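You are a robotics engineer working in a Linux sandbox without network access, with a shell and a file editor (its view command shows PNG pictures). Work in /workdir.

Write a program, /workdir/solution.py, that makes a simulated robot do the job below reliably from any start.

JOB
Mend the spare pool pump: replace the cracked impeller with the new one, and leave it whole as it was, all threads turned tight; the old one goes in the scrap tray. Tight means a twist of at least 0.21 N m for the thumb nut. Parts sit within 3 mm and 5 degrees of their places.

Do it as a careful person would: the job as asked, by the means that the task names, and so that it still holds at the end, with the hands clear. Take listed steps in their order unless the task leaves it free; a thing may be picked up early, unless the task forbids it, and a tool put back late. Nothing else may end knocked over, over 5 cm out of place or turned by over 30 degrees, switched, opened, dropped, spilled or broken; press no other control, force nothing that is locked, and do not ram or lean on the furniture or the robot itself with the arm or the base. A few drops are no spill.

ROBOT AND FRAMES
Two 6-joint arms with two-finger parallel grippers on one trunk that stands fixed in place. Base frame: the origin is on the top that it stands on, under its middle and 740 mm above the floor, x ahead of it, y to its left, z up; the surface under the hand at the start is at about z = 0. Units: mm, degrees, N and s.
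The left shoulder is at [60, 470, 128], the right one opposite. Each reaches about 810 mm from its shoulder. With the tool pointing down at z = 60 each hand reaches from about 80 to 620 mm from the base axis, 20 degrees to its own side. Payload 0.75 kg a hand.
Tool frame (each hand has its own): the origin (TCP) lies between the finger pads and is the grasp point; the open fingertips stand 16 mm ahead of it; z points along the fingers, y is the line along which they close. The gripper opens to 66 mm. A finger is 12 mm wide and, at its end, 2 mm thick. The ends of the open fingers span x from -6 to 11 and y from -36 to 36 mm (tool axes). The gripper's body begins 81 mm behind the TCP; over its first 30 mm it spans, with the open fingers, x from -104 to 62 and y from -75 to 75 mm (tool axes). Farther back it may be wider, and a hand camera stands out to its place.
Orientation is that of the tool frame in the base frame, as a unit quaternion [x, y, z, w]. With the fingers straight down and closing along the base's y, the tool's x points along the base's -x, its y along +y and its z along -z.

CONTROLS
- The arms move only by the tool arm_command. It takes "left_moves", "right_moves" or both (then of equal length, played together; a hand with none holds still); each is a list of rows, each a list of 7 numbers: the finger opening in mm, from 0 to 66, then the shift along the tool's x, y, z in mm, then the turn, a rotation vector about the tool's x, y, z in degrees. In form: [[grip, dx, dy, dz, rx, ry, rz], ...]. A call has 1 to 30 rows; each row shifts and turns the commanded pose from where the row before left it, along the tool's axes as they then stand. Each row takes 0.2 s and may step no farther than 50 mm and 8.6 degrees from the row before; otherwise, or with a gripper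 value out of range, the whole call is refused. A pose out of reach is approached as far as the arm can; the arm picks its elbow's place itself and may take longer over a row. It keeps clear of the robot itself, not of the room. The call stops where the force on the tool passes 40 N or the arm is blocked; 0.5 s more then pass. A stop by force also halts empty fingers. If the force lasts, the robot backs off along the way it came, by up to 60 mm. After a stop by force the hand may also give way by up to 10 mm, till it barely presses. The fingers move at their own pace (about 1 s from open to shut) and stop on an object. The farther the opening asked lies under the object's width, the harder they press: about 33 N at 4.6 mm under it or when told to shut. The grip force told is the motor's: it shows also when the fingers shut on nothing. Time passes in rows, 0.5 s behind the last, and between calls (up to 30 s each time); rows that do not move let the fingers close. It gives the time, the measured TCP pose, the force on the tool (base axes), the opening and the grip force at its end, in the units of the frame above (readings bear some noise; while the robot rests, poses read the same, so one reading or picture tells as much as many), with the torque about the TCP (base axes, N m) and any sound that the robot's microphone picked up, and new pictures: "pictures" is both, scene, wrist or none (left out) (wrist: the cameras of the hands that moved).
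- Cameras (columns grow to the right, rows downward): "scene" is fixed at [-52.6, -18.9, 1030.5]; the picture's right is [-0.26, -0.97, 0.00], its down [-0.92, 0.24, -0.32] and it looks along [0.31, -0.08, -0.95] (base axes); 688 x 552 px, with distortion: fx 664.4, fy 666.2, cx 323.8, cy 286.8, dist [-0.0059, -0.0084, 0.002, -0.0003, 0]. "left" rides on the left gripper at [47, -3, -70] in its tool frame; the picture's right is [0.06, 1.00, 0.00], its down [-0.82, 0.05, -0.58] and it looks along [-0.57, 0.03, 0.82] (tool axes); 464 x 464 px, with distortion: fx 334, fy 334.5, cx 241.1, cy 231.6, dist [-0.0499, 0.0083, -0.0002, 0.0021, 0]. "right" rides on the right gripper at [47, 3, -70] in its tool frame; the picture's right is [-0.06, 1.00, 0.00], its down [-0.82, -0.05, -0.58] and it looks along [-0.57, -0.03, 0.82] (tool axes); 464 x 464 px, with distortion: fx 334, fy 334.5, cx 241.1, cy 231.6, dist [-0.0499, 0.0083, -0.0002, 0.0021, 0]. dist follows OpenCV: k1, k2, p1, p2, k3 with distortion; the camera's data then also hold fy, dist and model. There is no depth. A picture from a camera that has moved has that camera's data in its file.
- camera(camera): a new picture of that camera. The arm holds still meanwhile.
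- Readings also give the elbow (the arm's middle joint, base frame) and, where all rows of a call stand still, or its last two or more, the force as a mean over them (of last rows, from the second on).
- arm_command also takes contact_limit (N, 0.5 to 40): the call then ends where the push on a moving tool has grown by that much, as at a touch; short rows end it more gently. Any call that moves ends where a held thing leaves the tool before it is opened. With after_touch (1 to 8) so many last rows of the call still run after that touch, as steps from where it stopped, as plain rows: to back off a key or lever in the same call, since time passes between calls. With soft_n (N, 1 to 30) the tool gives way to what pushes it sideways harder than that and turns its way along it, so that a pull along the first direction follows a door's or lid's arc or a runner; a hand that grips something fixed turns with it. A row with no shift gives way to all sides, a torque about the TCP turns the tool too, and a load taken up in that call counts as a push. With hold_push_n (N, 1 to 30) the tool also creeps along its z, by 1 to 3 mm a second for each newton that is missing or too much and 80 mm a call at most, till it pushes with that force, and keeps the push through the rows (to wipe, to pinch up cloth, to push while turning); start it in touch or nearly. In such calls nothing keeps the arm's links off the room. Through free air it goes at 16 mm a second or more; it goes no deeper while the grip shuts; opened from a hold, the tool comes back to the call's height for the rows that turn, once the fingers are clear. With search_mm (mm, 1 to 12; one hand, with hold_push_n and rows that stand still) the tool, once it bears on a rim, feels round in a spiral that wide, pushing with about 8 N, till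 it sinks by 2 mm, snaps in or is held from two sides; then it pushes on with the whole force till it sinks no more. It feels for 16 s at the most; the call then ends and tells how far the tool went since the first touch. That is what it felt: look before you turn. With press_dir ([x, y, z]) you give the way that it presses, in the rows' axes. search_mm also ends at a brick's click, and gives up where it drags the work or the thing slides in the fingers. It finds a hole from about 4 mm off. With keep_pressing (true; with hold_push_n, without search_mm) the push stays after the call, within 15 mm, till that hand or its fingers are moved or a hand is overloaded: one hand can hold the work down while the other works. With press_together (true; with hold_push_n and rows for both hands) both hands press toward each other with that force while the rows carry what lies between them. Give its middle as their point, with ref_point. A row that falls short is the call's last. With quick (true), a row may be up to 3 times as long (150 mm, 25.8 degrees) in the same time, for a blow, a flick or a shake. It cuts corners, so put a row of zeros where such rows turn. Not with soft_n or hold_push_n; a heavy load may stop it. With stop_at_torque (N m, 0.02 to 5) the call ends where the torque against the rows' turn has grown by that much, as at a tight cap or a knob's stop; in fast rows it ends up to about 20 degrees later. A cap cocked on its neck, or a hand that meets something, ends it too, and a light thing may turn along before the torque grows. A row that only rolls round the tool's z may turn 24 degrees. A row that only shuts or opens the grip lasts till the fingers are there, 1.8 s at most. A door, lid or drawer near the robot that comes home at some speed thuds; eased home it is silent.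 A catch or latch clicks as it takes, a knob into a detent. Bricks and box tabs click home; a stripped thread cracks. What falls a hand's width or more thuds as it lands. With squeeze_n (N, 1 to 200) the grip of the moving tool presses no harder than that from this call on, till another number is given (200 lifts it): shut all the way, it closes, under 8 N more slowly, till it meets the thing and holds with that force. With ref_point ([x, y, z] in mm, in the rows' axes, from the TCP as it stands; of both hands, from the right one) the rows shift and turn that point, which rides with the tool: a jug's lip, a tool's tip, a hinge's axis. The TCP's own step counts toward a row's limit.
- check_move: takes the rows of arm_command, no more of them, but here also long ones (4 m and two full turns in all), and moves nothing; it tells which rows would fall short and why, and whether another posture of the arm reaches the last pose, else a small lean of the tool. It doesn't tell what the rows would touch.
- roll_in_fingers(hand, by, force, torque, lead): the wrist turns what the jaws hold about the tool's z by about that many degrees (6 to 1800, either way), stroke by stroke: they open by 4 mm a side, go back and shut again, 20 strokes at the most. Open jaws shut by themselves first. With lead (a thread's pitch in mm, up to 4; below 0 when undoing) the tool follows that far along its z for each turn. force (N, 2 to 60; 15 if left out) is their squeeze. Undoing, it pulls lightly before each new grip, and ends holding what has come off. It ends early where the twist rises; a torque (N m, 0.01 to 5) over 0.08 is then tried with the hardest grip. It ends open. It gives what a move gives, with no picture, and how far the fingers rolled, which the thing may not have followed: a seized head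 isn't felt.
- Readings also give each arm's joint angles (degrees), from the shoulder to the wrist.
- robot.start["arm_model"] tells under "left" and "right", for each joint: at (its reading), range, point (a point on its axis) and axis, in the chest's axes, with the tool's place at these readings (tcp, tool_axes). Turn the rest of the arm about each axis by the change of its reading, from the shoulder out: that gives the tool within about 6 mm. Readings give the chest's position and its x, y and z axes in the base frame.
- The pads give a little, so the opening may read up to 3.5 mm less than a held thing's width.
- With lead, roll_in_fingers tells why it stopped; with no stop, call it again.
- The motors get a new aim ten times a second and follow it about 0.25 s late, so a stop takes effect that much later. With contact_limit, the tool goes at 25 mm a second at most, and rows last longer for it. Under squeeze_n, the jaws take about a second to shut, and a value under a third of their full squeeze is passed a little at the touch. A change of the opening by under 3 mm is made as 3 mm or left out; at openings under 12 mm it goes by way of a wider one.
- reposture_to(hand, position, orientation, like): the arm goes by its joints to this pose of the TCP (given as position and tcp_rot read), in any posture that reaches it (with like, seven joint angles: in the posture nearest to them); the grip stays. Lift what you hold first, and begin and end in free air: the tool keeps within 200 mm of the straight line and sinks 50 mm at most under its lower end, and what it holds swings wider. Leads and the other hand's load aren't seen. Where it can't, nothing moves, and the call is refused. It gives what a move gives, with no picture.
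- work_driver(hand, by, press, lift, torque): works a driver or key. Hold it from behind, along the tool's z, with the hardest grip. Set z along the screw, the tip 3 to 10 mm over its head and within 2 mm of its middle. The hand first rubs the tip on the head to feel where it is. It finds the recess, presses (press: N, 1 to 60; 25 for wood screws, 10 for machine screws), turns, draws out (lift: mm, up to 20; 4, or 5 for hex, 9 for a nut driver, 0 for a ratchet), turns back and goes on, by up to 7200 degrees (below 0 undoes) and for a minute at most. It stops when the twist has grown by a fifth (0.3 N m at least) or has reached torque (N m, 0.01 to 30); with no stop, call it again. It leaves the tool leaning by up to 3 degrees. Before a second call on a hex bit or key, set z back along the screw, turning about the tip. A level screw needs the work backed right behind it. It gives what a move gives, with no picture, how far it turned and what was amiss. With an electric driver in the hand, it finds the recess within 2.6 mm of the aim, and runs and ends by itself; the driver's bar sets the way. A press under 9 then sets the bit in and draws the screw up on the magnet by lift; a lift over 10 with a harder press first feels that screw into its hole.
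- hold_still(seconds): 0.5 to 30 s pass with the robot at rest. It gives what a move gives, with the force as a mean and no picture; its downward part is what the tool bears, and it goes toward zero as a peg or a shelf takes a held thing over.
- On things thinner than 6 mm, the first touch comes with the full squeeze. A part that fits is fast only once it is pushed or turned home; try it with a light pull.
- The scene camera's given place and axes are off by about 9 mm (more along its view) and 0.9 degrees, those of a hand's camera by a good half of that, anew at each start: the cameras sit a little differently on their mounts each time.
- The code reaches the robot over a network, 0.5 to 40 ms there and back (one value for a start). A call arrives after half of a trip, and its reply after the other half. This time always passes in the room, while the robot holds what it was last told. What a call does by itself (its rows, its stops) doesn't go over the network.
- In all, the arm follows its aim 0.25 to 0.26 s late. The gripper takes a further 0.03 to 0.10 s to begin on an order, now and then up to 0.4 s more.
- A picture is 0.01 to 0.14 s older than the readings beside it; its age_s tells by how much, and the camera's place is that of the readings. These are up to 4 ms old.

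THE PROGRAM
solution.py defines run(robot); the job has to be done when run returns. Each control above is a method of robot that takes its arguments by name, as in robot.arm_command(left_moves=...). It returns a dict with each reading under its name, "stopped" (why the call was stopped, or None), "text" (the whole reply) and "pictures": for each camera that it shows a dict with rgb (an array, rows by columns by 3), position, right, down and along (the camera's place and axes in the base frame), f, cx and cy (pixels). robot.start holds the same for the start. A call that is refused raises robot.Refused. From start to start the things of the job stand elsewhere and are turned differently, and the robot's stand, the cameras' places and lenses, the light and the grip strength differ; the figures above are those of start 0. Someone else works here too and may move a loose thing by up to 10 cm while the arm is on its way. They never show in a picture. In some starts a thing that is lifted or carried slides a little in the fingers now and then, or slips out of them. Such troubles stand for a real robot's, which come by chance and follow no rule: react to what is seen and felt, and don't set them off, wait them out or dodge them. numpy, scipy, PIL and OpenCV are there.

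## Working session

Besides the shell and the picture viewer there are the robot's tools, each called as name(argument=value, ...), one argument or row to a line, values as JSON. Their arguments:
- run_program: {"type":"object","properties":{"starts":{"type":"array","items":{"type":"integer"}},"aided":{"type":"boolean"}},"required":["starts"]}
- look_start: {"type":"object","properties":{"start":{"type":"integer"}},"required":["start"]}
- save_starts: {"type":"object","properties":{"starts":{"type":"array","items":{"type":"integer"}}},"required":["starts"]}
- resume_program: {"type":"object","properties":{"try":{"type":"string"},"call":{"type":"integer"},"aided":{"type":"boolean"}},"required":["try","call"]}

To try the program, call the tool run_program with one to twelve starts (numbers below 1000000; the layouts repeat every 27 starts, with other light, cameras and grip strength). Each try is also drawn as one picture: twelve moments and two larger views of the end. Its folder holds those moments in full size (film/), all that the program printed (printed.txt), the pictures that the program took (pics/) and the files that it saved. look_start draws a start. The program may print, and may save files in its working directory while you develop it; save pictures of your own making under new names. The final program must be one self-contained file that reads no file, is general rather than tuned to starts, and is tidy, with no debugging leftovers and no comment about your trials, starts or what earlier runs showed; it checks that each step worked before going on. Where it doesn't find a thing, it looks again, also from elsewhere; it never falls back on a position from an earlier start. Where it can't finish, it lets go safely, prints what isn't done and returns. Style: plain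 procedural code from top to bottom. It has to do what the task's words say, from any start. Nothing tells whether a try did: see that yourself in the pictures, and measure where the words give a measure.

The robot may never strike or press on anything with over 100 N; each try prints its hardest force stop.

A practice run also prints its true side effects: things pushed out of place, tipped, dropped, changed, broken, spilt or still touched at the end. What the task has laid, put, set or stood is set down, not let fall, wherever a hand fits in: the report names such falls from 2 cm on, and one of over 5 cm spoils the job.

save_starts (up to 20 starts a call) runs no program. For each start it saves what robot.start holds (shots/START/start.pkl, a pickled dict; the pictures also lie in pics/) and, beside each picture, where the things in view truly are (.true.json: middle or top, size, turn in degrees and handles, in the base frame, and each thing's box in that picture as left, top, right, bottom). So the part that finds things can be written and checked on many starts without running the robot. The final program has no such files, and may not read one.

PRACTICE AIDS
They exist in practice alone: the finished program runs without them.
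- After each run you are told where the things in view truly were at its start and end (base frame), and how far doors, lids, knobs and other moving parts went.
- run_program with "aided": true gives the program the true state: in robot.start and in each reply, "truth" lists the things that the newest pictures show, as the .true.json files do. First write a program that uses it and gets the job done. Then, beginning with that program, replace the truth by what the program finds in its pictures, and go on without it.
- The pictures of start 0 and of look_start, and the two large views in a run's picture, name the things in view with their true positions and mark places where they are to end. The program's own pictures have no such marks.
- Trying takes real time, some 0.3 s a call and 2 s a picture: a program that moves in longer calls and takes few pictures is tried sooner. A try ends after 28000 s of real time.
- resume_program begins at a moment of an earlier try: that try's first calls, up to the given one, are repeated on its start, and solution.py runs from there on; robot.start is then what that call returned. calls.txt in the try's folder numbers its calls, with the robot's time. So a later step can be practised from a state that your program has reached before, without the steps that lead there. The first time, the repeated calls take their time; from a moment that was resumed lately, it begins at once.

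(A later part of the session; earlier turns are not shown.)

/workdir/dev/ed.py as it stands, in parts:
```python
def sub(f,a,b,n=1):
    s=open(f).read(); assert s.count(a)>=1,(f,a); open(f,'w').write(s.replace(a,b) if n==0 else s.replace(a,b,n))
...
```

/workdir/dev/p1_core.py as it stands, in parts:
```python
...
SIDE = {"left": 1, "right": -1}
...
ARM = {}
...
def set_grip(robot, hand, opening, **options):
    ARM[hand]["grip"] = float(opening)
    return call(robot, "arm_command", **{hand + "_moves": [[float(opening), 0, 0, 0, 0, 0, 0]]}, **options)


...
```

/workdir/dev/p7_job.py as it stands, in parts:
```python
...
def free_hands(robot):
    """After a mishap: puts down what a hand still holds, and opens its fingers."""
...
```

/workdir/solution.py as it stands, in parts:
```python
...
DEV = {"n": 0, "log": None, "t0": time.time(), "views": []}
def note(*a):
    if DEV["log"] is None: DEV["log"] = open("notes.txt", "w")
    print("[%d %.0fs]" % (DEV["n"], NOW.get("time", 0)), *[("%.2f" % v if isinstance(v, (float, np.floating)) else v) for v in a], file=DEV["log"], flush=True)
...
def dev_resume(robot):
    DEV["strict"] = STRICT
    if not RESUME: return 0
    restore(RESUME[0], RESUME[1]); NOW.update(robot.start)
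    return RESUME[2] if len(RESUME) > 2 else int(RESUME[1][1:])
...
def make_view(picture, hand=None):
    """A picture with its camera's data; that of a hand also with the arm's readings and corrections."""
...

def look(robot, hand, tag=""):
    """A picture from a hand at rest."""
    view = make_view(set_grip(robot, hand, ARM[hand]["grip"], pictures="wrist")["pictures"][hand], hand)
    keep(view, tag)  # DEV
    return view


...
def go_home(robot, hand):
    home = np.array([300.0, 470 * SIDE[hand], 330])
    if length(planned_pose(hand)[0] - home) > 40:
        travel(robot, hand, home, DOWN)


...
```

```bash
cd /workdir/dev; cat p6_nuts.py p7_job.py; cat an10.py tools.py vm.py ed.py t16.py
```

```text
# ---------------------------------------------------------------- thumb nuts

NUT_OPEN = 43.0
BEARING_TWIST, LEAST_TWIST, AIMED_TWIST = 0.12, 0.27, 0.38


def nut_grip(hand, name):
    """How the hand works a nut: its tilt, the place on its pads, and half of its stroke about the stud."""
    stud = PARTS[name]["seat"][0]
    grips = [(0, PAD * [0, 1, 1], half) for half in (164, 152)]
    grips += [(tilt, PAD, half) for half in range(80, 23, -4) for tilt in range(3, 28, 3)]
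    for tilt, pad, half in sorted(grips, key=lambda grip: 1.5 * grip[0] - grip[2]):
        hold = hold_for(NUT, 0, tilt, pad)
        if all(reaches(hand, *tool_for(*turned_to(hand, at_height(stud, z), np.eye(3), hold, turn), hold), -1)
               for z in (NUT["foot"], NUT["entry"] + 5) for turn in (-half, 0, half)):
            return tilt, pad, half
    raise Trouble("the %s is out of reach" % name)


def stroke(hand, foot, hold, start, end):
    """The joint settings that turn the hand about a nut from one heading to another."""
    step = 23.5 if length(hold[0][:2]) < 1e-3 else 8.0
    return [joints_for(hand, *tool_for(*turned_to(hand, foot, np.eye(3), hold, turn), hold))
            for turn in np.linspace(start, end, int(np.ceil(abs(end - start) / step)) + 1)]


def regrip(robot, hand, name, foot, hold, start, end):
    """Opens the fingers, turns them back round the nut and shuts them again."""
    path = stroke(hand, foot, hold, start, end)
    ARM[hand]["q"], ARM[hand]["lean"] = path[0], np.zeros(6)
    play(robot, hand, path[:1] + path + path[-1:], [ARM[hand]["grip"]] + [NUT_OPEN] * len(path) + [0])
    note("  regrip", opening(hand), lag(hand))  # DEV
    if NOW["stopped"] or not holds(hand, name) or length(lag(hand)[:2]) > 4.5:
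        raise Trouble("the fingers have lost the " + name)


def comes_off(robot, hand):
    """Pulls lightly on the held nut; tells whether it follows."""
    height = true_pose(hand)[0][2]
    rise(robot, hand, max(6 + lag(hand)[2], 1), 3)
    note("  pull", true_pose(hand)[0][2] - height)  # DEV
    return true_pose(hand)[0][2] - height > 3


def twist(hand):
    """The torque with which the hand's last joint turns clockwise, its own friction included."""
    return -float(np.dot(NOW[hand + "_torque"], read_pose(hand)[1][:, 2]))


def nut_hold(hand, name, tilt, pad):
    part = PARTS[name]
    return hold_for(NUT, bearing(part["at"] - SHOULDER[hand]) - bearing(part["rot"][:, 0]), tilt, pad)


def unscrew(robot, hand, name):
    """Turns a nut back, stroke by stroke, till a light pull lifts it off its stud."""
    part = PARTS[name]
    tilt, pad, half = nut_grip(hand, name)
    hold, heading = nut_hold(hand, name, tilt, pad), 0
    note("UNSCREW", name, tilt, half)  # DEV
    come_round(robot, hand, name, hold)
    stud, z = part["seat"][0], part["at"][2]
    for turned in np.arange(1, 4.5 * 180 / half + max(stud[2] + 6.5 - z, 0) * 180 / half) * half / 180:
        foot = at_height(stud, min(z + turned - half / 180, stud[2] + 6.5))
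        regrip(robot, hand, name, foot, hold, heading, -half)
        play(robot, hand, stroke(hand, foot, hold, -half, half)[1:])
        part["at"], heading = foot + UP * half / 180, half
        note("stroke", part["at"][2], opening(hand), lag(hand), twist(hand), dev_truth(name, foot))  # DEV
        if part["at"][2] > stud[2] + 4.8 and holds(hand, name) and comes_off(robot, hand):
            part["hold"], part["where"], ARM[hand]["held"] = hold, "hand", name
            rise(robot, hand, 6, 3)
            return
    raise Trouble("the %s doesn't come off" % name)


def start_thread(robot, hand, name):
    """Puts the held nut on its stud and turns it with a light push, till a light pull no longer lifts it."""
    part, stud = PARTS[name], PARTS[name]["seat"][0]
    half, tip = min(nut_grip(hand, name)[2], 150), stud[2] + NUT["entry"] - NUT["foot"]
    point, tool = tool_for(*turned_to(hand, stud, np.eye(3), part["hold"], half), part["hold"])
    travel(robot, hand, *raised(hand, point, tool, point[2] + 22))
    check_hold(robot, hand, name)
    if not possible(stroke(hand, at_height(stud, tip + 3), part["hold"], half, -half)):
        raise Trouble("the %s sits askew in the fingers" % name)
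    for attempt in range(8):
        heading = half if attempt == 0 else -half
        feel_in(robot, hand, name, *turned_to(hand, stud, np.eye(3), part["hold"], heading), tip + 3, tip - 2)
        foot = at_height(stud, held_pose(hand, name)[0][2])
        if attempt:
            regrip(robot, hand, name, foot, part["hold"], -half, half)
        play(robot, hand, stroke(hand, foot - 3 * UP, part["hold"], half, -half))
        note("start", attempt, held_pose(hand, name)[0][2], lag(hand), twist(hand), dev_truth(name, foot))  # DEV
        if not comes_off(robot, hand):
            relax(robot, hand)
            return let_go(robot, hand, name, "pump")
    raise Trouble("the thread doesn't take the " + name)


def idle_twist(robot, hand, foot, hold):
    """The twist that the hand reads as it turns clockwise with open fingers; it ends at the heading -20."""
    readings = []
    for heading in range(-4, -21, -4):
        play(robot, hand, stroke(hand, foot, hold, heading, heading))
        readings.append(twist(hand))
    note("idle", np.array(readings))  # DEV
    return float(np.median(readings[1:]))


def run_down(robot, hand, name, hold, half):
    """Turns a nut down its stud till it bears; gives the hand's heading and its twist in free turning."""
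    stud, z = PARTS[name]["seat"][0], PARTS[name]["at"][2]
    free, heading = [idle_twist(robot, hand, at_height(stud, z), hold)] * 3, -20
    while z > stud[2] - 3:
        foot = at_height(stud, max(z, stud[2]))
        regrip(robot, hand, name, foot, hold, heading, half)
        near = z - half / 180 < stud[2] + 1.3
        turns = np.linspace(half, -half, int(half / 9) + 2 if near else 2)
        for before, heading in zip(turns, turns[1:]):
            play(robot, hand, stroke(hand, foot - 2 * UP * (z > stud[2] + 6), hold, before, heading)[1:])
            z -= (before - heading) / 360
            note("  down", z - stud[2], heading, twist(hand), opening(hand), dev_truth(name, foot))  # DEV
            if twist(hand) > np.median(free) + (BEARING_TWIST if near else LEAST_TWIST):
                return heading, float(np.median(free[:3] if hold[0][0] else free))
            free.append(twist(hand))
    raise Trouble("the %s doesn't come to bear" % name)


def twist_home(robot, hand, name, hold, heading, half, free):
    """Twists a nut that bears in small steps; gives the most that it took before the aim or the fingers' slip."""
    stud, best, slips = PARTS[name]["seat"][0], 0.0, 0
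    for attempt in range(10):
        regrip(robot, hand, name, stud, hold, heading, half)
        peak = 0.0
        for heading in np.arange(half - 5, -half - 1, -5):
            play(robot, hand, stroke(hand, stud, hold, heading, heading))
            now = twist(hand) - free
            note("  tight", heading, now, opening(hand), lag(hand), dev_truth(name, stud))  # DEV
            peak, best = max(peak, now), max(best, now)
            if now > AIMED_TWIST:
                return now
            if peak > 0.2 and now < peak - 0.1:
                slips += 1
                break
        if slips == 3:
            break
    return best


def tighten(robot, hand, name):
    """Runs a started nut down, twists it tight, and looks that it sits on the housing."""
    part = PARTS[name]
    tilt, pad, half = nut_grip(hand, name)
    hold = nut_hold(hand, name, tilt, pad)
    come_round(robot, hand, name, hold)
    note("RUN DOWN", name, part["at"] - part["seat"][0])  # DEV
    heading, free = run_down(robot, hand, name, hold, half)
    best = twist_home(robot, hand, name, nut_hold(hand, name, tilt, PAD), heading, min(half, 30), free)
    set_grip(robot, hand, NUT_OPEN)
    rise(robot, hand, 26)
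    if not sight(look(robot, hand, "tight"), name, 4) or part["at"][2] > part["seat"][0][2] + 2:
        raise Trouble("the %s doesn't sit on the housing" % name)
    if best < LEAST_TWIST:
        raise Trouble("the %s doesn't get tight" % name)
    print("The %s is tight, at about %.2f N m." % (name, best))


# ---------------------------------------------------------------- the job

NUTS = ["first nut", "second nut", "third nut", "fourth nut"]


def get_bearings(robot, hand):
    """Learns where this hand truly is, and maps its side of the table; the first hand also measures the pump."""
    go_home(robot, other(hand))
    views = calibrate(robot, hand)
    if "housing" not in PARTS:
        for name, stud in zip(NUTS, studs(JOB["pump"], JOB["yaw"], NUT["foot"])):
            add_part(name, NUT, "pump", stud)
        for name, kind in (("housing", HOUSING), ("diffuser", DIFFUSER), ("old impeller", IMPELLER)):
            add_part(name, kind, "pump", at_height(JOB["pump"], kind["foot"]), JOB["yaw"])
        turn_to_pipe(views, PARTS["housing"])
        PARTS["housing"]["seat"] = PARTS["housing"]["at"], PARTS["housing"]["rot"]
        add_part("new impeller", IMPELLER, "lost")
        add_part("scrap tray", TRAY, "lost")
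    survey(robot, hand)


def find(robot, name):
    """Looks for a lost part: on its seat, if it was last near the pump, and else on the table."""
    part = PARTS[name]
    if part["where"] != "lost":
        return
    if "seat" in part and length((part["at"] - JOB["pump"])[:2]) < 110:
        hand, last = nearer_hand(part["seat"][0] if part["kind"] is NUT else JOB["pump"]), (part["at"], part["rot"])
        part["where"], (part["at"], part["rot"]) = "pump", part["seat"]
        hold = nut_hold(hand, name, *nut_grip(hand, name)[:2]) if part["kind"] is NUT else best_hold(hand, name, True)[1]
        if hover(robot, hand, name, hold):
            return
        part["where"], (part["at"], part["rot"]) = "lost", last
    search(robot, name)


def take_off(robot, name):
    """Takes a part off the pump and stands it on the table."""
    part = PARTS[name]
    hand = nearer_hand(part["seat"][0] if part["kind"] is NUT else JOB["pump"])
    if "free" not in JOB:
        finish_map()
    find(robot, name)
    if part["where"] == "pump":
        if part["kind"] is NUT:
            unscrew(robot, hand, name)
        else:
            pick(robot, hand, name)
        park(robot, hand, name, nearer_hand(PARTS["scrap tray"]["at"]) if name == "old impeller" else hand)


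def scrap(robot, name):
    """Sets the old impeller down in the tray, and looks that it lies there."""
    part, tray = PARTS[name], PARTS["scrap tray"]
    for attempt in range(2):
        search(robot, "scrap tray")
        find(robot, name)
        off = (part["at"] - tray["at"]) @ tray["rot"]
        note("in tray?", off)  # DEV
        if np.abs(off[:2]).max() < 26 and off[2] < 10:
            return
        if attempt == 0:
            hand = nearer_hand(tray["at"])
            fetch(robot, hand, name)
            set_down(robot, hand, name, *best_turn(hand, name, at_height(tray["at"], 4), "scrap tray")[1])
    raise Trouble("the old impeller isn't in the tray")


def put_in(robot, name):
    """Fits the new impeller, the diffuser or the housing; one that doesn't sit is lifted and fitted again."""
    hand = nearer_hand(JOB["pump"])
    if name == "new impeller":
        PARTS[name]["seat"] = PARTS["old impeller"]["seat"]
    find(robot, name)
    fetch(robot, hand, name, True)
    fit(robot, hand, name)
    if not sits(robot, hand, name):
        raise Trouble("the %s isn't in its seat" % name)


def screw_on(robot, name):
    hand = nearer_hand(PARTS[name]["seat"][0])
    find(robot, name)
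    if PARTS[name]["where"] != "pump":
        fetch(robot, hand, name, True)
        start_thread(robot, hand, name)
    tighten(robot, hand, name)


def free_hands(robot):
    """After a mishap: puts down what a hand still holds, and opens its fingers."""
    for hand, arm in ARM.items():
        name = arm.get("held")
        if name and not holds(hand, name):
            PARTS[name]["at"], PARTS[name]["where"] = at_height(held_pose(hand, name)[0], 0), "lost"
            del arm["held"]
        elif name and PARTS[name]["where"] == "hand":
            park(robot, hand, name)
        elif name:
            lower(robot, hand, planned_pose(hand)[0][2] - tool_for(PARTS[name]["at"], PARTS[name]["rot"], PARTS[name]["hold"])[0][2] + 4)
            relax(robot, hand)
            let_go(robot, hand, name, PARTS[name]["where"])
        if arm["grip"] == 0:
            relax(robot, hand)
            set_grip(robot, hand, min(opening(hand) + 15, 66))


def insist(robot, step, name):
    """Does a step; after a mishap frees the hands and goes at it again."""
    for attempt in range(6):
        try:
            free_hands(robot)
            return step(robot, name)
        except (Trouble, robot.Refused) as trouble:
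            print("Mishap: %s." % trouble)
            note("TROUBLE", step.__name__, name, trouble)  # DEV
            checkpoint("trouble%d" % DEV["n"])  # DEV
            if DEV.get("strict"): raise SystemExit  # DEV
    raise Trouble("there were too many mishaps")


STEPS = ([(get_bearings, hand, "get the %s hand's bearings") for hand in SIDE]
         + [(find, name, "find the %s") for name in ("new impeller", "scrap tray")]
         + [(take_off, name, "take off the %s") for name in NUTS + ["housing", "diffuser", "old impeller"]]
         + [(scrap, "old impeller", "put the %s in the scrap tray")]
         + [(put_in, name, "fit the %s") for name in ("new impeller", "diffuser", "housing")]
         + [(screw_on, NUTS[i], "screw the %s on tight") for i in (0, 2, 1, 3)])


def run(robot):
    start_arms(robot)
    done = dev_resume(robot)  # DEV
    try:
        for step, name, _ in STEPS[done:]:
            checkpoint("s%d" % done)  # DEV
            insist(robot, step, name)
            done += 1
        print("The pump is mended.")
    except Trouble as trouble:
        print("Given up, as %s. Not done: %s." % (trouble, "; ".join(words % name for _, name, words in STEPS[done:])))
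    for hand in SIDE:
        go_home(robot, hand)
import sys,time
from tools import *
SETS={'23':('027_start23','03[01][02468]_down','housing',5),'30':('030_start14','*_down','housing',5),'31':('031_start14','*_down','housing',5),'38':('038_start15','*_down','housing',5),'39':('039_start15','*_down','housing',5),'35':('035_start14','*_down','diffuser',5)}
def load(key):
    f,p,name,n=SETS[key]
    vs=[vload(g) for g in sorted(glob.glob('/workdir/runs/%s/views/%s.pkl'%(f,p)))[:n]]
    return vs,{'housing':HOUSING,'diffuser':DIFFUSER}[name]
def fields_on(views, images, at, rot, half, cell):
    total=0
    for view,image in zip(views,images):
        flat, clear = flattened(view, image, at, rot, half, cell)
        dy, dx = np.gradient(flat, axis=(0, 1))
        weight = (clear / ((dx * dx + dy * dy).sum(2) + 0.06)).astype(np.float32)
        total=total+np.array([f.sum(2)*weight for f in (dy * dy - dx * dx, -2 * dx * dy)])
    return [cv2.GaussianBlur(f,(0,0),0.5) for f in total]
if __name__=='__main__':
    ims=[]
    for key in SETS:
        vs,kind=load(key)
        ims+=[draw(v,[],0.6,gamma=0.6) for v in vs]
    save(ims,5)
import sys,glob; sys.path.insert(0,'/workdir/dev')
import lib
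from lib import *
lib.note=lambda *a:print(*[("%.2f" % v if isinstance(v, (float, np.floating)) else v) for v in a])
from PIL import Image
def vload(f,state=None):
    v,A,J=pickle.load(open(f,'rb'))
    if state: A,_,J,_=pickle.load(open(state,'rb'))
    ARM.update(A); JOB.update(J)
    if v['hand'] and state:
        a=A[v['hand']]; v=corrected(v,a['offset'],a['shift'],a['mount'])
    return v
def circ(c,r,z,n=72):
    t=np.linspace(0,2*np.pi,n); return at_height(c,z)+r*np.c_[np.cos(t),np.sin(t),0*t]
def draw(v,curves,scale=3,crop=None,gamma=1.0,dots=True):
    im=cv2.resize((255*(v['rgb']/255.)**gamma).astype(np.uint8),None,fx=scale,fy=scale,interpolation=cv2.INTER_CUBIC)
    cols=[(0,255,0),(0,255,255),(255,255,0),(255,0,255),(80,160,255),(255,128,0),(255,255,255)]
    for i,c in enumerate(curves):
        uv=(project(v,c)+0.5)*scale-0.5
        for u in uv:
            if np.all(np.abs(u)<5000): cv2.circle(im,(int(round(u[0])),int(round(u[1]))),1,cols[i%7],-1)
    if crop: im=im[crop[1]*scale:crop[3]*scale,crop[0]*scale:crop[2]*scale]
    return im
def save(ims,cols=3,name='/workdir/pics/m.png'):
    h=max(i.shape[0] for i in ims); w=max(i.shape[1] for i in ims)
    W=np.zeros((h*((len(ims)+cols-1)//cols),w*min(cols,len(ims)),3),np.uint8)
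    for k,i in enumerate(ims): W[h*(k//cols):h*(k//cols)+i.shape[0],w*(k%cols):w*(k%cols)+i.shape[1]]=i
    Image.fromarray(W).save(name)
def fitcirc(vs,c,r,z,gamma=0.5,win=3,img=None,arc=None):
    """refine r,z of a circle with known centre by edge strength over views"""
    G=[]
    for v in vs:
        g=gaussian_filter((img(v) if img else brightness(v)**gamma),0.8); G.append(np.hypot(*np.gradient(g)))
    best=[]
    for rr in r+np.arange(-win,win,0.2):
        for zz in z+np.arange(-win,win,0.2):
            best.append((sum(np.sqrt(sample(g,project(v,circ(c,rr,zz)))).mean() for v,g in zip(vs,G)),rr,zz))
    return np.array(max(best))
def rect(v,c,yaw,z,half=50,res=0.125,gamma=0.7,grid=10):
    u,w=np.meshgrid(np.arange(-half,half,res),-np.arange(-half,half,res))
    P=at_height(c,z)+np.stack([u,w,0*u],-1)@rot_z(yaw).T
    uv=project(v,P).astype(np.float32)
    im=cv2.remap((255*(v['rgb']/255.)**gamma).astype(np.uint8),uv[...,0],uv[...,1],cv2.INTER_CUBIC)
    if grid:
        for a in np.arange(-(half//grid)*grid,half,grid):
            for b in np.arange(-(half//grid)*grid,half,grid):
                cv2.drawMarker(im,(int((a+half)/res),int((half-b)/res)),(0,255,0) if a and b else (255,0,0),cv2.MARKER_CROSS,5)
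    return im
def overlay(v,kind,at,rot,scale=2,gamma=0.7):
    s=in_sight(v,kind,at,rot); P=at+kind['points']@rot.T
    return draw(v,[P[s],P[:0],P[:0],P[~s]],scale,gamma=gamma)
def ang(rot): return bearing(rot[:,0])
def tiltv(rot): return np.degrees(rot[:2,2])
#!/usr/bin/env python3
# vm.py cols scale gamma patterns...
import sys; sys.path.insert(0,'/workdir/dev')
from tools import *
fs=[f for p in sys.argv[4:] for f in sorted(glob.glob(p))]
ims=[]
for f in fs:
    im=draw(vload(f),[],float(sys.argv[2]),gamma=float(sys.argv[3])); cv2.putText(im,f.split('/')[-1][:-4],(3,12),0,0.45,(0,255,0),1); ims.append(im)
save(ims,int(sys.argv[1]))
def sub(f,a,b,n=1):
    s=open(f).read(); assert s.count(a)>=1,(f,a); open(f,'w').write(s.replace(a,b) if n==0 else s.replace(a,b,n))
def cut(f,a,b,new):
    s=open(f).read(); i=s.index(a); j=s.index(b,i) if b else len(s); open(f,'w').write(s[:i]+new+s[j:])
STRICT = False
def run(robot):
    start_arms(robot)
    folder, state, name, row = DROP
    restore(folder, state); NOW.update(robot.start)
    hand = nearer_hand(JOB["pump"]); part = PARTS[name]; kind = part["kind"]
    pick(robot, hand, name)
    at, rot = parking_place(hand, name, hand)
    point, rot = tool_for(at + 40 * UP, rot, part["hold"]); clear = clear_height(kind)
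    up, down = ascent(hand, *planned_pose(hand), clear), ascent(hand, point, rot, clear)[::-1] + [(point, rot)]
    up, down = [joints_for(hand, *pose) for pose in up], [joints_for(hand, *pose) for pose in down]
    across = joint_path(hand, (up or [ARM[hand]["q"]])[-1], down[0])
    path = (up + across + down[1:])[:len(up) + row + 1]
    play(robot, hand, path, [0] * (len(path) - 2) + [66, 66])
    del ARM[hand]["held"]
    part["at"], part["where"] = at_height(held_pose(hand, name)[0], 0), "lost"
    checkpoint("dropped")
    for shift in ([0, 0], [70, 70], [-70, -70], [70, -70], [-70, 70]):
        look_down(robot, hand, part["at"][:2] + shift)
    print(len(across), "hand at", part["at"], "pump", JOB["pump"], dev_truth(name, part["at"]))
```

resume_program(
  try="027_start23",
  call=298,
  aided=true,
)

```text
start 23: the program ran to its end; ended at 745 s after 18 calls; force stops 0; side effects: none; picture: runs/042_start23/film.png
truly, at the start (base frame, mm): new impeller middle [185.0, 160.0, 16.0], turned -172.0 degrees; pump housing middle [334.0, 35.0, 181.0], turned -90.0 degrees; thumb nut middle [303.0, 81.0, 202.0], turned -90.0 degrees; thumb nut middle [394.0, 81.0, 202.0], turned -90.0 degrees; thumb nut middle [303.0, -10.0, 202.0], turned -90.0 degrees; thumb nut middle [394.0, -10.0, 202.0], turned -90.0 degrees; spare scrap top [201.0, -197.0, 4.0], turned -150.0 degrees; leaflet middle [578.0, -282.0, 133.0], turned -93.0 degrees; scrap tray middle [201.0, -197.0, 15.0], turned -150.0 degrees
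truly, at the end (base frame, mm): new impeller middle [185.0, 160.0, 16.0], turned -172.0 degrees; pump diffuser middle [348.0, 34.0, 161.0], turned -90.0 degrees; pump housing middle [401.0, 99.0, 174.0], turned -43.0 degrees; thumb nut middle [222.0, 248.0, 10.0], turned -142.0 degrees; thumb nut middle [290.0, 235.0, 10.0], turned -112.0 degrees; thumb nut middle [335.0, -150.0, 10.0], turned -146.0 degrees; thumb nut middle [404.0, -163.0, 10.0], turned -135.0 degrees; cracked impeller middle [348.0, 35.0, 158.0], turned -90.0 degrees; spare scrap top [201.0, -197.0, 4.0], turned -150.0 degrees; scrap tray middle [201.0, -197.0, 15.0], turned -150.0 degrees
```

resume_program(
  try="030_start14",
  call=252,
  aided=true,
)

```text
start 14: the program ran to its end; ended at 562 s after 18 calls; force stops 0; side effects: none; picture: runs/043_start14/film.png
truly, at the start (base frame, mm): new impeller middle [134.0, -35.0, 16.0], turned 39.0 degrees; pump diffuser middle [277.0, 106.0, 161.0], turned -90.0 degrees; pump housing middle [264.0, 106.0, 181.0], turned -90.0 degrees; thumb nut middle [232.0, 152.0, 202.0], turned -90.0 degrees; thumb nut middle [323.0, 152.0, 202.0], turned -90.0 degrees; thumb nut middle [232.0, 61.0, 202.0], turned -90.0 degrees; thumb nut middle [323.0, 61.0, 202.0], turned -90.0 degrees; cracked impeller middle [277.0, 106.0, 158.0], turned -90.0 degrees; spare scrap top [257.0, -244.0, 4.0], turned -90.0 degrees; scrap tray middle [257.0, -244.0, 15.0], turned -90.0 degrees; leaflet middle [474.0, -154.0, 133.0], turned -102.0 degrees
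truly, at the end (base frame, mm): new impeller middle [134.0, -35.0, 16.0], turned 39.0 degrees; pump diffuser middle [277.0, 107.0, 161.0], turned -89.0 degrees; pump housing middle [224.0, 118.0, 194.0], turned -92.0 degrees; thumb nut middle [431.0, 218.0, 10.0], turned -62.0 degrees; thumb nut middle [392.0, 277.0, 10.0], turned -137.0 degrees; thumb nut middle [252.0, 296.0, 10.0], turned -84.0 degrees; thumb nut middle [319.0, 300.0, 10.0], turned -111.0 degrees; leaflet middle [474.0, -154.0, 133.0], turned -102.0 degrees
```

resume_program(
  try="031_start14",
  call=251,
  aided=true,
)

```text
start 14: the program ran to its end; ended at 561 s after 18 calls; force stops 0; side effects: none; picture: runs/044_start14/film.png
truly, at the start (base frame, mm): new impeller middle [134.0, -35.0, 16.0], turned 39.0 degrees; pump diffuser middle [277.0, 106.0, 161.0], turned -90.0 degrees; pump housing middle [264.0, 106.0, 181.0], turned -90.0 degrees; thumb nut middle [232.0, 152.0, 202.0], turned -90.0 degrees; thumb nut middle [323.0, 152.0, 202.0], turned -90.0 degrees; thumb nut middle [232.0, 61.0, 202.0], turned -90.0 degrees; thumb nut middle [323.0, 61.0, 202.0], turned -90.0 degrees; cracked impeller middle [277.0, 106.0, 158.0], turned -90.0 degrees; spare scrap top [257.0, -244.0, 4.0], turned -90.0 degrees; scrap tray middle [257.0, -244.0, 15.0], turned -90.0 degrees; leaflet middle [474.0, -154.0, 133.0], turned -102.0 degrees
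truly, at the end (base frame, mm): new impeller middle [134.0, -35.0, 16.0], turned 39.0 degrees; pump diffuser middle [277.0, 106.0, 161.0], turned -102.0 degrees; pump housing middle [209.0, 178.0, 153.0], turned -126.0 degrees; thumb nut middle [431.0, 218.0, 10.0], turned -62.0 degrees; thumb nut middle [392.0, 277.0, 10.0], turned -137.0 degrees; thumb nut middle [252.0, 296.0, 10.0], turned -84.0 degrees; thumb nut middle [319.0, 300.0, 10.0], turned -111.0 degrees; cracked impeller middle [277.0, 106.0, 158.0], turned -90.0 degrees; leaflet middle [474.0, -154.0, 133.0], turned -102.0 degrees
```

resume_program(
  try="035_start14",
  call=278,
  aided=true,
)

```text
start 14: the program ran to its end; ended at 596 s after 18 calls; force stops 0; side effects: none; picture: runs/045_start14/film.png
truly, at the start (base frame, mm): new impeller middle [134.0, -35.0, 16.0], turned 39.0 degrees; pump diffuser middle [277.0, 106.0, 161.0], turned -90.0 degrees; pump housing middle [264.0, 106.0, 181.0], turned -90.0 degrees; thumb nut middle [232.0, 152.0, 202.0], turned -90.0 degrees; thumb nut middle [323.0, 152.0, 202.0], turned -90.0 degrees; thumb nut middle [232.0, 61.0, 202.0], turned -90.0 degrees; thumb nut middle [323.0, 61.0, 202.0], turned -90.0 degrees; cracked impeller middle [277.0, 106.0, 158.0], turned -90.0 degrees; spare scrap top [257.0, -244.0, 4.0], turned -90.0 degrees; scrap tray middle [257.0, -244.0, 15.0], turned -90.0 degrees; leaflet middle [474.0, -154.0, 133.0], turned -102.0 degrees
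truly, at the end (base frame, mm): new impeller middle [134.0, -35.0, 16.0], turned 39.0 degrees; pump diffuser middle [277.0, 107.0, 161.0], turned -89.0 degrees; pump housing middle [96.0, 233.0, 43.0], turned -109.0 degrees; thumb nut middle [431.0, 218.0, 10.0], turned -62.0 degrees; thumb nut middle [392.0, 277.0, 10.0], turned -137.0 degrees; thumb nut middle [252.0, 296.0, 10.0], turned -84.0 degrees; thumb nut middle [319.0, 300.0, 10.0], turned -111.0 degrees; cracked impeller middle [277.0, 106.0, 158.0], turned -90.0 degrees; leaflet middle [474.0, -154.0, 133.0], turned -102.0 degrees
```

resume_program(
  try="038_start15",
  call=298,
  aided=true,
)

```text
start 15: the program ran to its end; ended at 748 s after 20 calls; force stops 0; side effects: none; picture: runs/046_start15/film.png
truly, at the start (base frame, mm): new impeller middle [196.0, -232.0, 16.0], turned 142.0 degrees; pump diffuser middle [348.0, -35.0, 161.0], turned -90.0 degrees; pump housing middle [334.0, -35.0, 181.0], turned -90.0 degrees; thumb nut middle [303.0, 10.0, 202.0], turned -90.0 degrees; thumb nut middle [394.0, 10.0, 202.0], turned -90.0 degrees; thumb nut middle [303.0, -81.0, 202.0], turned -90.0 degrees; thumb nut middle [394.0, -81.0, 202.0], turned -90.0 degrees; cracked impeller middle [348.0, -35.0, 158.0], turned -90.0 degrees; spare scrap top [328.0, -385.0, 4.0], turned -90.0 degrees; scrap tray middle [328.0, -385.0, 15.0], turned -90.0 degrees; leaflet middle [578.0, -341.0, 133.0], turned -98.0 degrees
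truly, at the end (base frame, mm): new impeller middle [196.0, -232.0, 16.0], turned 142.0 degrees; pump diffuser middle [348.0, -35.0, 161.0], turned -92.0 degrees; pump housing middle [275.0, 33.0, 154.0], turned -119.0 degrees; thumb nut middle [390.0, 150.0, 10.0], turned -92.0 degrees; thumb nut middle [323.0, 158.0, 10.0], turned -99.0 degrees; thumb nut middle [357.0, -233.0, 10.0], turned -142.0 degrees; thumb nut middle [179.0, -141.0, 10.0], turned -85.0 degrees; cracked impeller middle [348.0, -35.0, 158.0], turned -90.0 degrees; spare scrap top [328.0, -385.0, 4.0], turned -90.0 degrees
```

resume_program(
  try="039_start15",
  call=297,
  aided=true,
)

```text
start 15: the program ran to its end; ended at 748 s after 20 calls; force stops 0; side effects: none; picture: runs/047_start15/film.png
truly, at the start (base frame, mm): new impeller middle [196.0, -232.0, 16.0], turned 142.0 degrees; pump diffuser middle [348.0, -35.0, 161.0], turned -90.0 degrees; pump housing middle [334.0, -35.0, 181.0], turned -90.0 degrees; thumb nut middle [303.0, 10.0, 202.0], turned -90.0 degrees; thumb nut middle [394.0, 10.0, 202.0], turned -90.0 degrees; thumb nut middle [303.0, -81.0, 202.0], turned -90.0 degrees; thumb nut middle [394.0, -81.0, 202.0], turned -90.0 degrees; cracked impeller middle [348.0, -35.0, 158.0], turned -90.0 degrees; spare scrap top [328.0, -385.0, 4.0], turned -90.0 degrees; scrap tray middle [328.0, -385.0, 15.0], turned -90.0 degrees; leaflet middle [578.0, -341.0, 133.0], turned -98.0 degrees
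truly, at the end (base frame, mm): new impeller middle [196.0, -232.0, 16.0], turned 142.0 degrees; pump diffuser middle [348.0, -36.0, 161.0], turned -90.0 degrees; pump housing middle [287.0, 43.0, 153.0], turned -140.0 degrees; thumb nut middle [390.0, 150.0, 10.0], turned -92.0 degrees; thumb nut middle [323.0, 158.0, 10.0], turned -99.0 degrees; thumb nut middle [357.0, -233.0, 10.0], turned -142.0 degrees; thumb nut middle [179.0, -141.0, 10.0], turned -85.0 degrees; cracked impeller middle [348.0, -35.0, 158.0], turned -90.0 degrees; spare scrap top [328.0, -385.0, 4.0], turned -90.0 degrees
```

```bash
cd /workdir/dev
python3 - <<'E'
from ed import *
sub('p7_job.py','    done = dev_resume(robot)  # DEV\n','    done = 0\n    done = dev_resume(robot)  # DEV\n')
sub('p7_job.py','if np.abs(off[:2]).max() < 26 and off[2] < 10:','if np.abs(off[:2]).max() < 26 and part["at"][2] < 11:')
sub('p7_job.py','''    for hand in SIDE:
        go_home(robot, hand)
''','''    for hand in SIDE:
        withdraw(robot, hand)
''')
sub('p7_job.py','''def run(robot):
''','''def withdraw(robot, hand):
    """Takes a hand clear of the work."""
    for attempt in range(3):
        try:
            free_hands(robot)
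            return go_home(robot, hand)
        except (Trouble, robot.Refused) as trouble:
            print("Mishap: %s." % trouble)
    print("The %s hand isn't clear of the work." % hand)


def run(robot):
''')
E
cat > final.py <<'E'
#!/usr/bin/env python3
import re,glob,ast,py_compile,shutil
s=''.join(open(f).read() for f in ['/workdir/dev/p1_core.py']+sorted(glob.glob('/workdir/dev/p[2-8]_*.py')))
s='\n'.join(l for l in s.split('\n') if not l.endswith('# DEV'))
s=s.replace('def look(robot, hand, tag=""):','def look(robot, hand):')
s=re.sub(r'look\(robot, hand, "[a-z]+"\)','look(robot, hand)',s)
s=s.replace('''    view = make_view(set_grip(robot, hand, ARM[hand]["grip"], pictures="wrist")["pictures"][hand], hand)
    return view
''','''    return make_view(set_grip(robot, hand, ARM[hand]["grip"], pictures="wrist")["pictures"][hand], hand)
''')
s=re.sub(r'\n{4,}','\n\n\n',s).rstrip('\n')+'\n'
open('/workdir/solution.py','w').write(s)
tree=ast.parse(s)
names=[n.name for n in tree.body if isinstance(n,(ast.FunctionDef,ast.ClassDef))]+[t.id for n in tree.body if isinstance(n,ast.Assign) for tt in n.targets for t in ast.walk(tt) if isinstance(t,ast.Name)]+[a.asname or a.name for n in tree.body if isinstance(n,(ast.Import,ast.ImportFrom)) for a in n.names]
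used={n.id for n in ast.walk(tree) if isinstance(n,ast.Name) and isinstance(n.ctx,ast.Load)}
print('unused:',[n for n in names if n not in used]); 
import builtins
stored={n.id for n in ast.walk(tree) if isinstance(n,ast.Name) and isinstance(n.ctx,ast.Store)}|{a.arg for n in ast.walk(tree) if isinstance(n,ast.arguments) for a in n.args+n.kwonlyargs+[x for x in (n.vararg,n.kwarg) if x]}|{n.name for n in ast.walk(tree) if isinstance(n,(ast.FunctionDef,ast.ExceptHandler))}
print('undefined:',used-stored-set(names)-set(dir(builtins)))
for f in tree.body:
    if isinstance(f,ast.FunctionDef):
        st={n.id for n in ast.walk(f) if isinstance(n,ast.Name) and isinstance(n.ctx,ast.Store)}|{a.arg for a in f.args.args}
        ld={n.id for n in ast.walk(f) if isinstance(n,ast.Name) and isinstance(n.ctx,ast.Load)}
        u=st-ld-{'_'}
        if u: print('unused locals',f.name,u)
print(len(s.split('\n')),'lines; longest',max(map(len,s.split('\n'))), 'DEV' in s, 'note(' in s)
E
chmod +x final.py; ./final.py; cp ../solution.py bak/final_a.py
```

```text
unused: ['run']
undefined: set()
unused locals match {'score'}
unused locals twist_home {'attempt'}
unused locals insist {'attempt'}
unused locals withdraw {'attempt'}
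1507 lines; longest 137 False False
```

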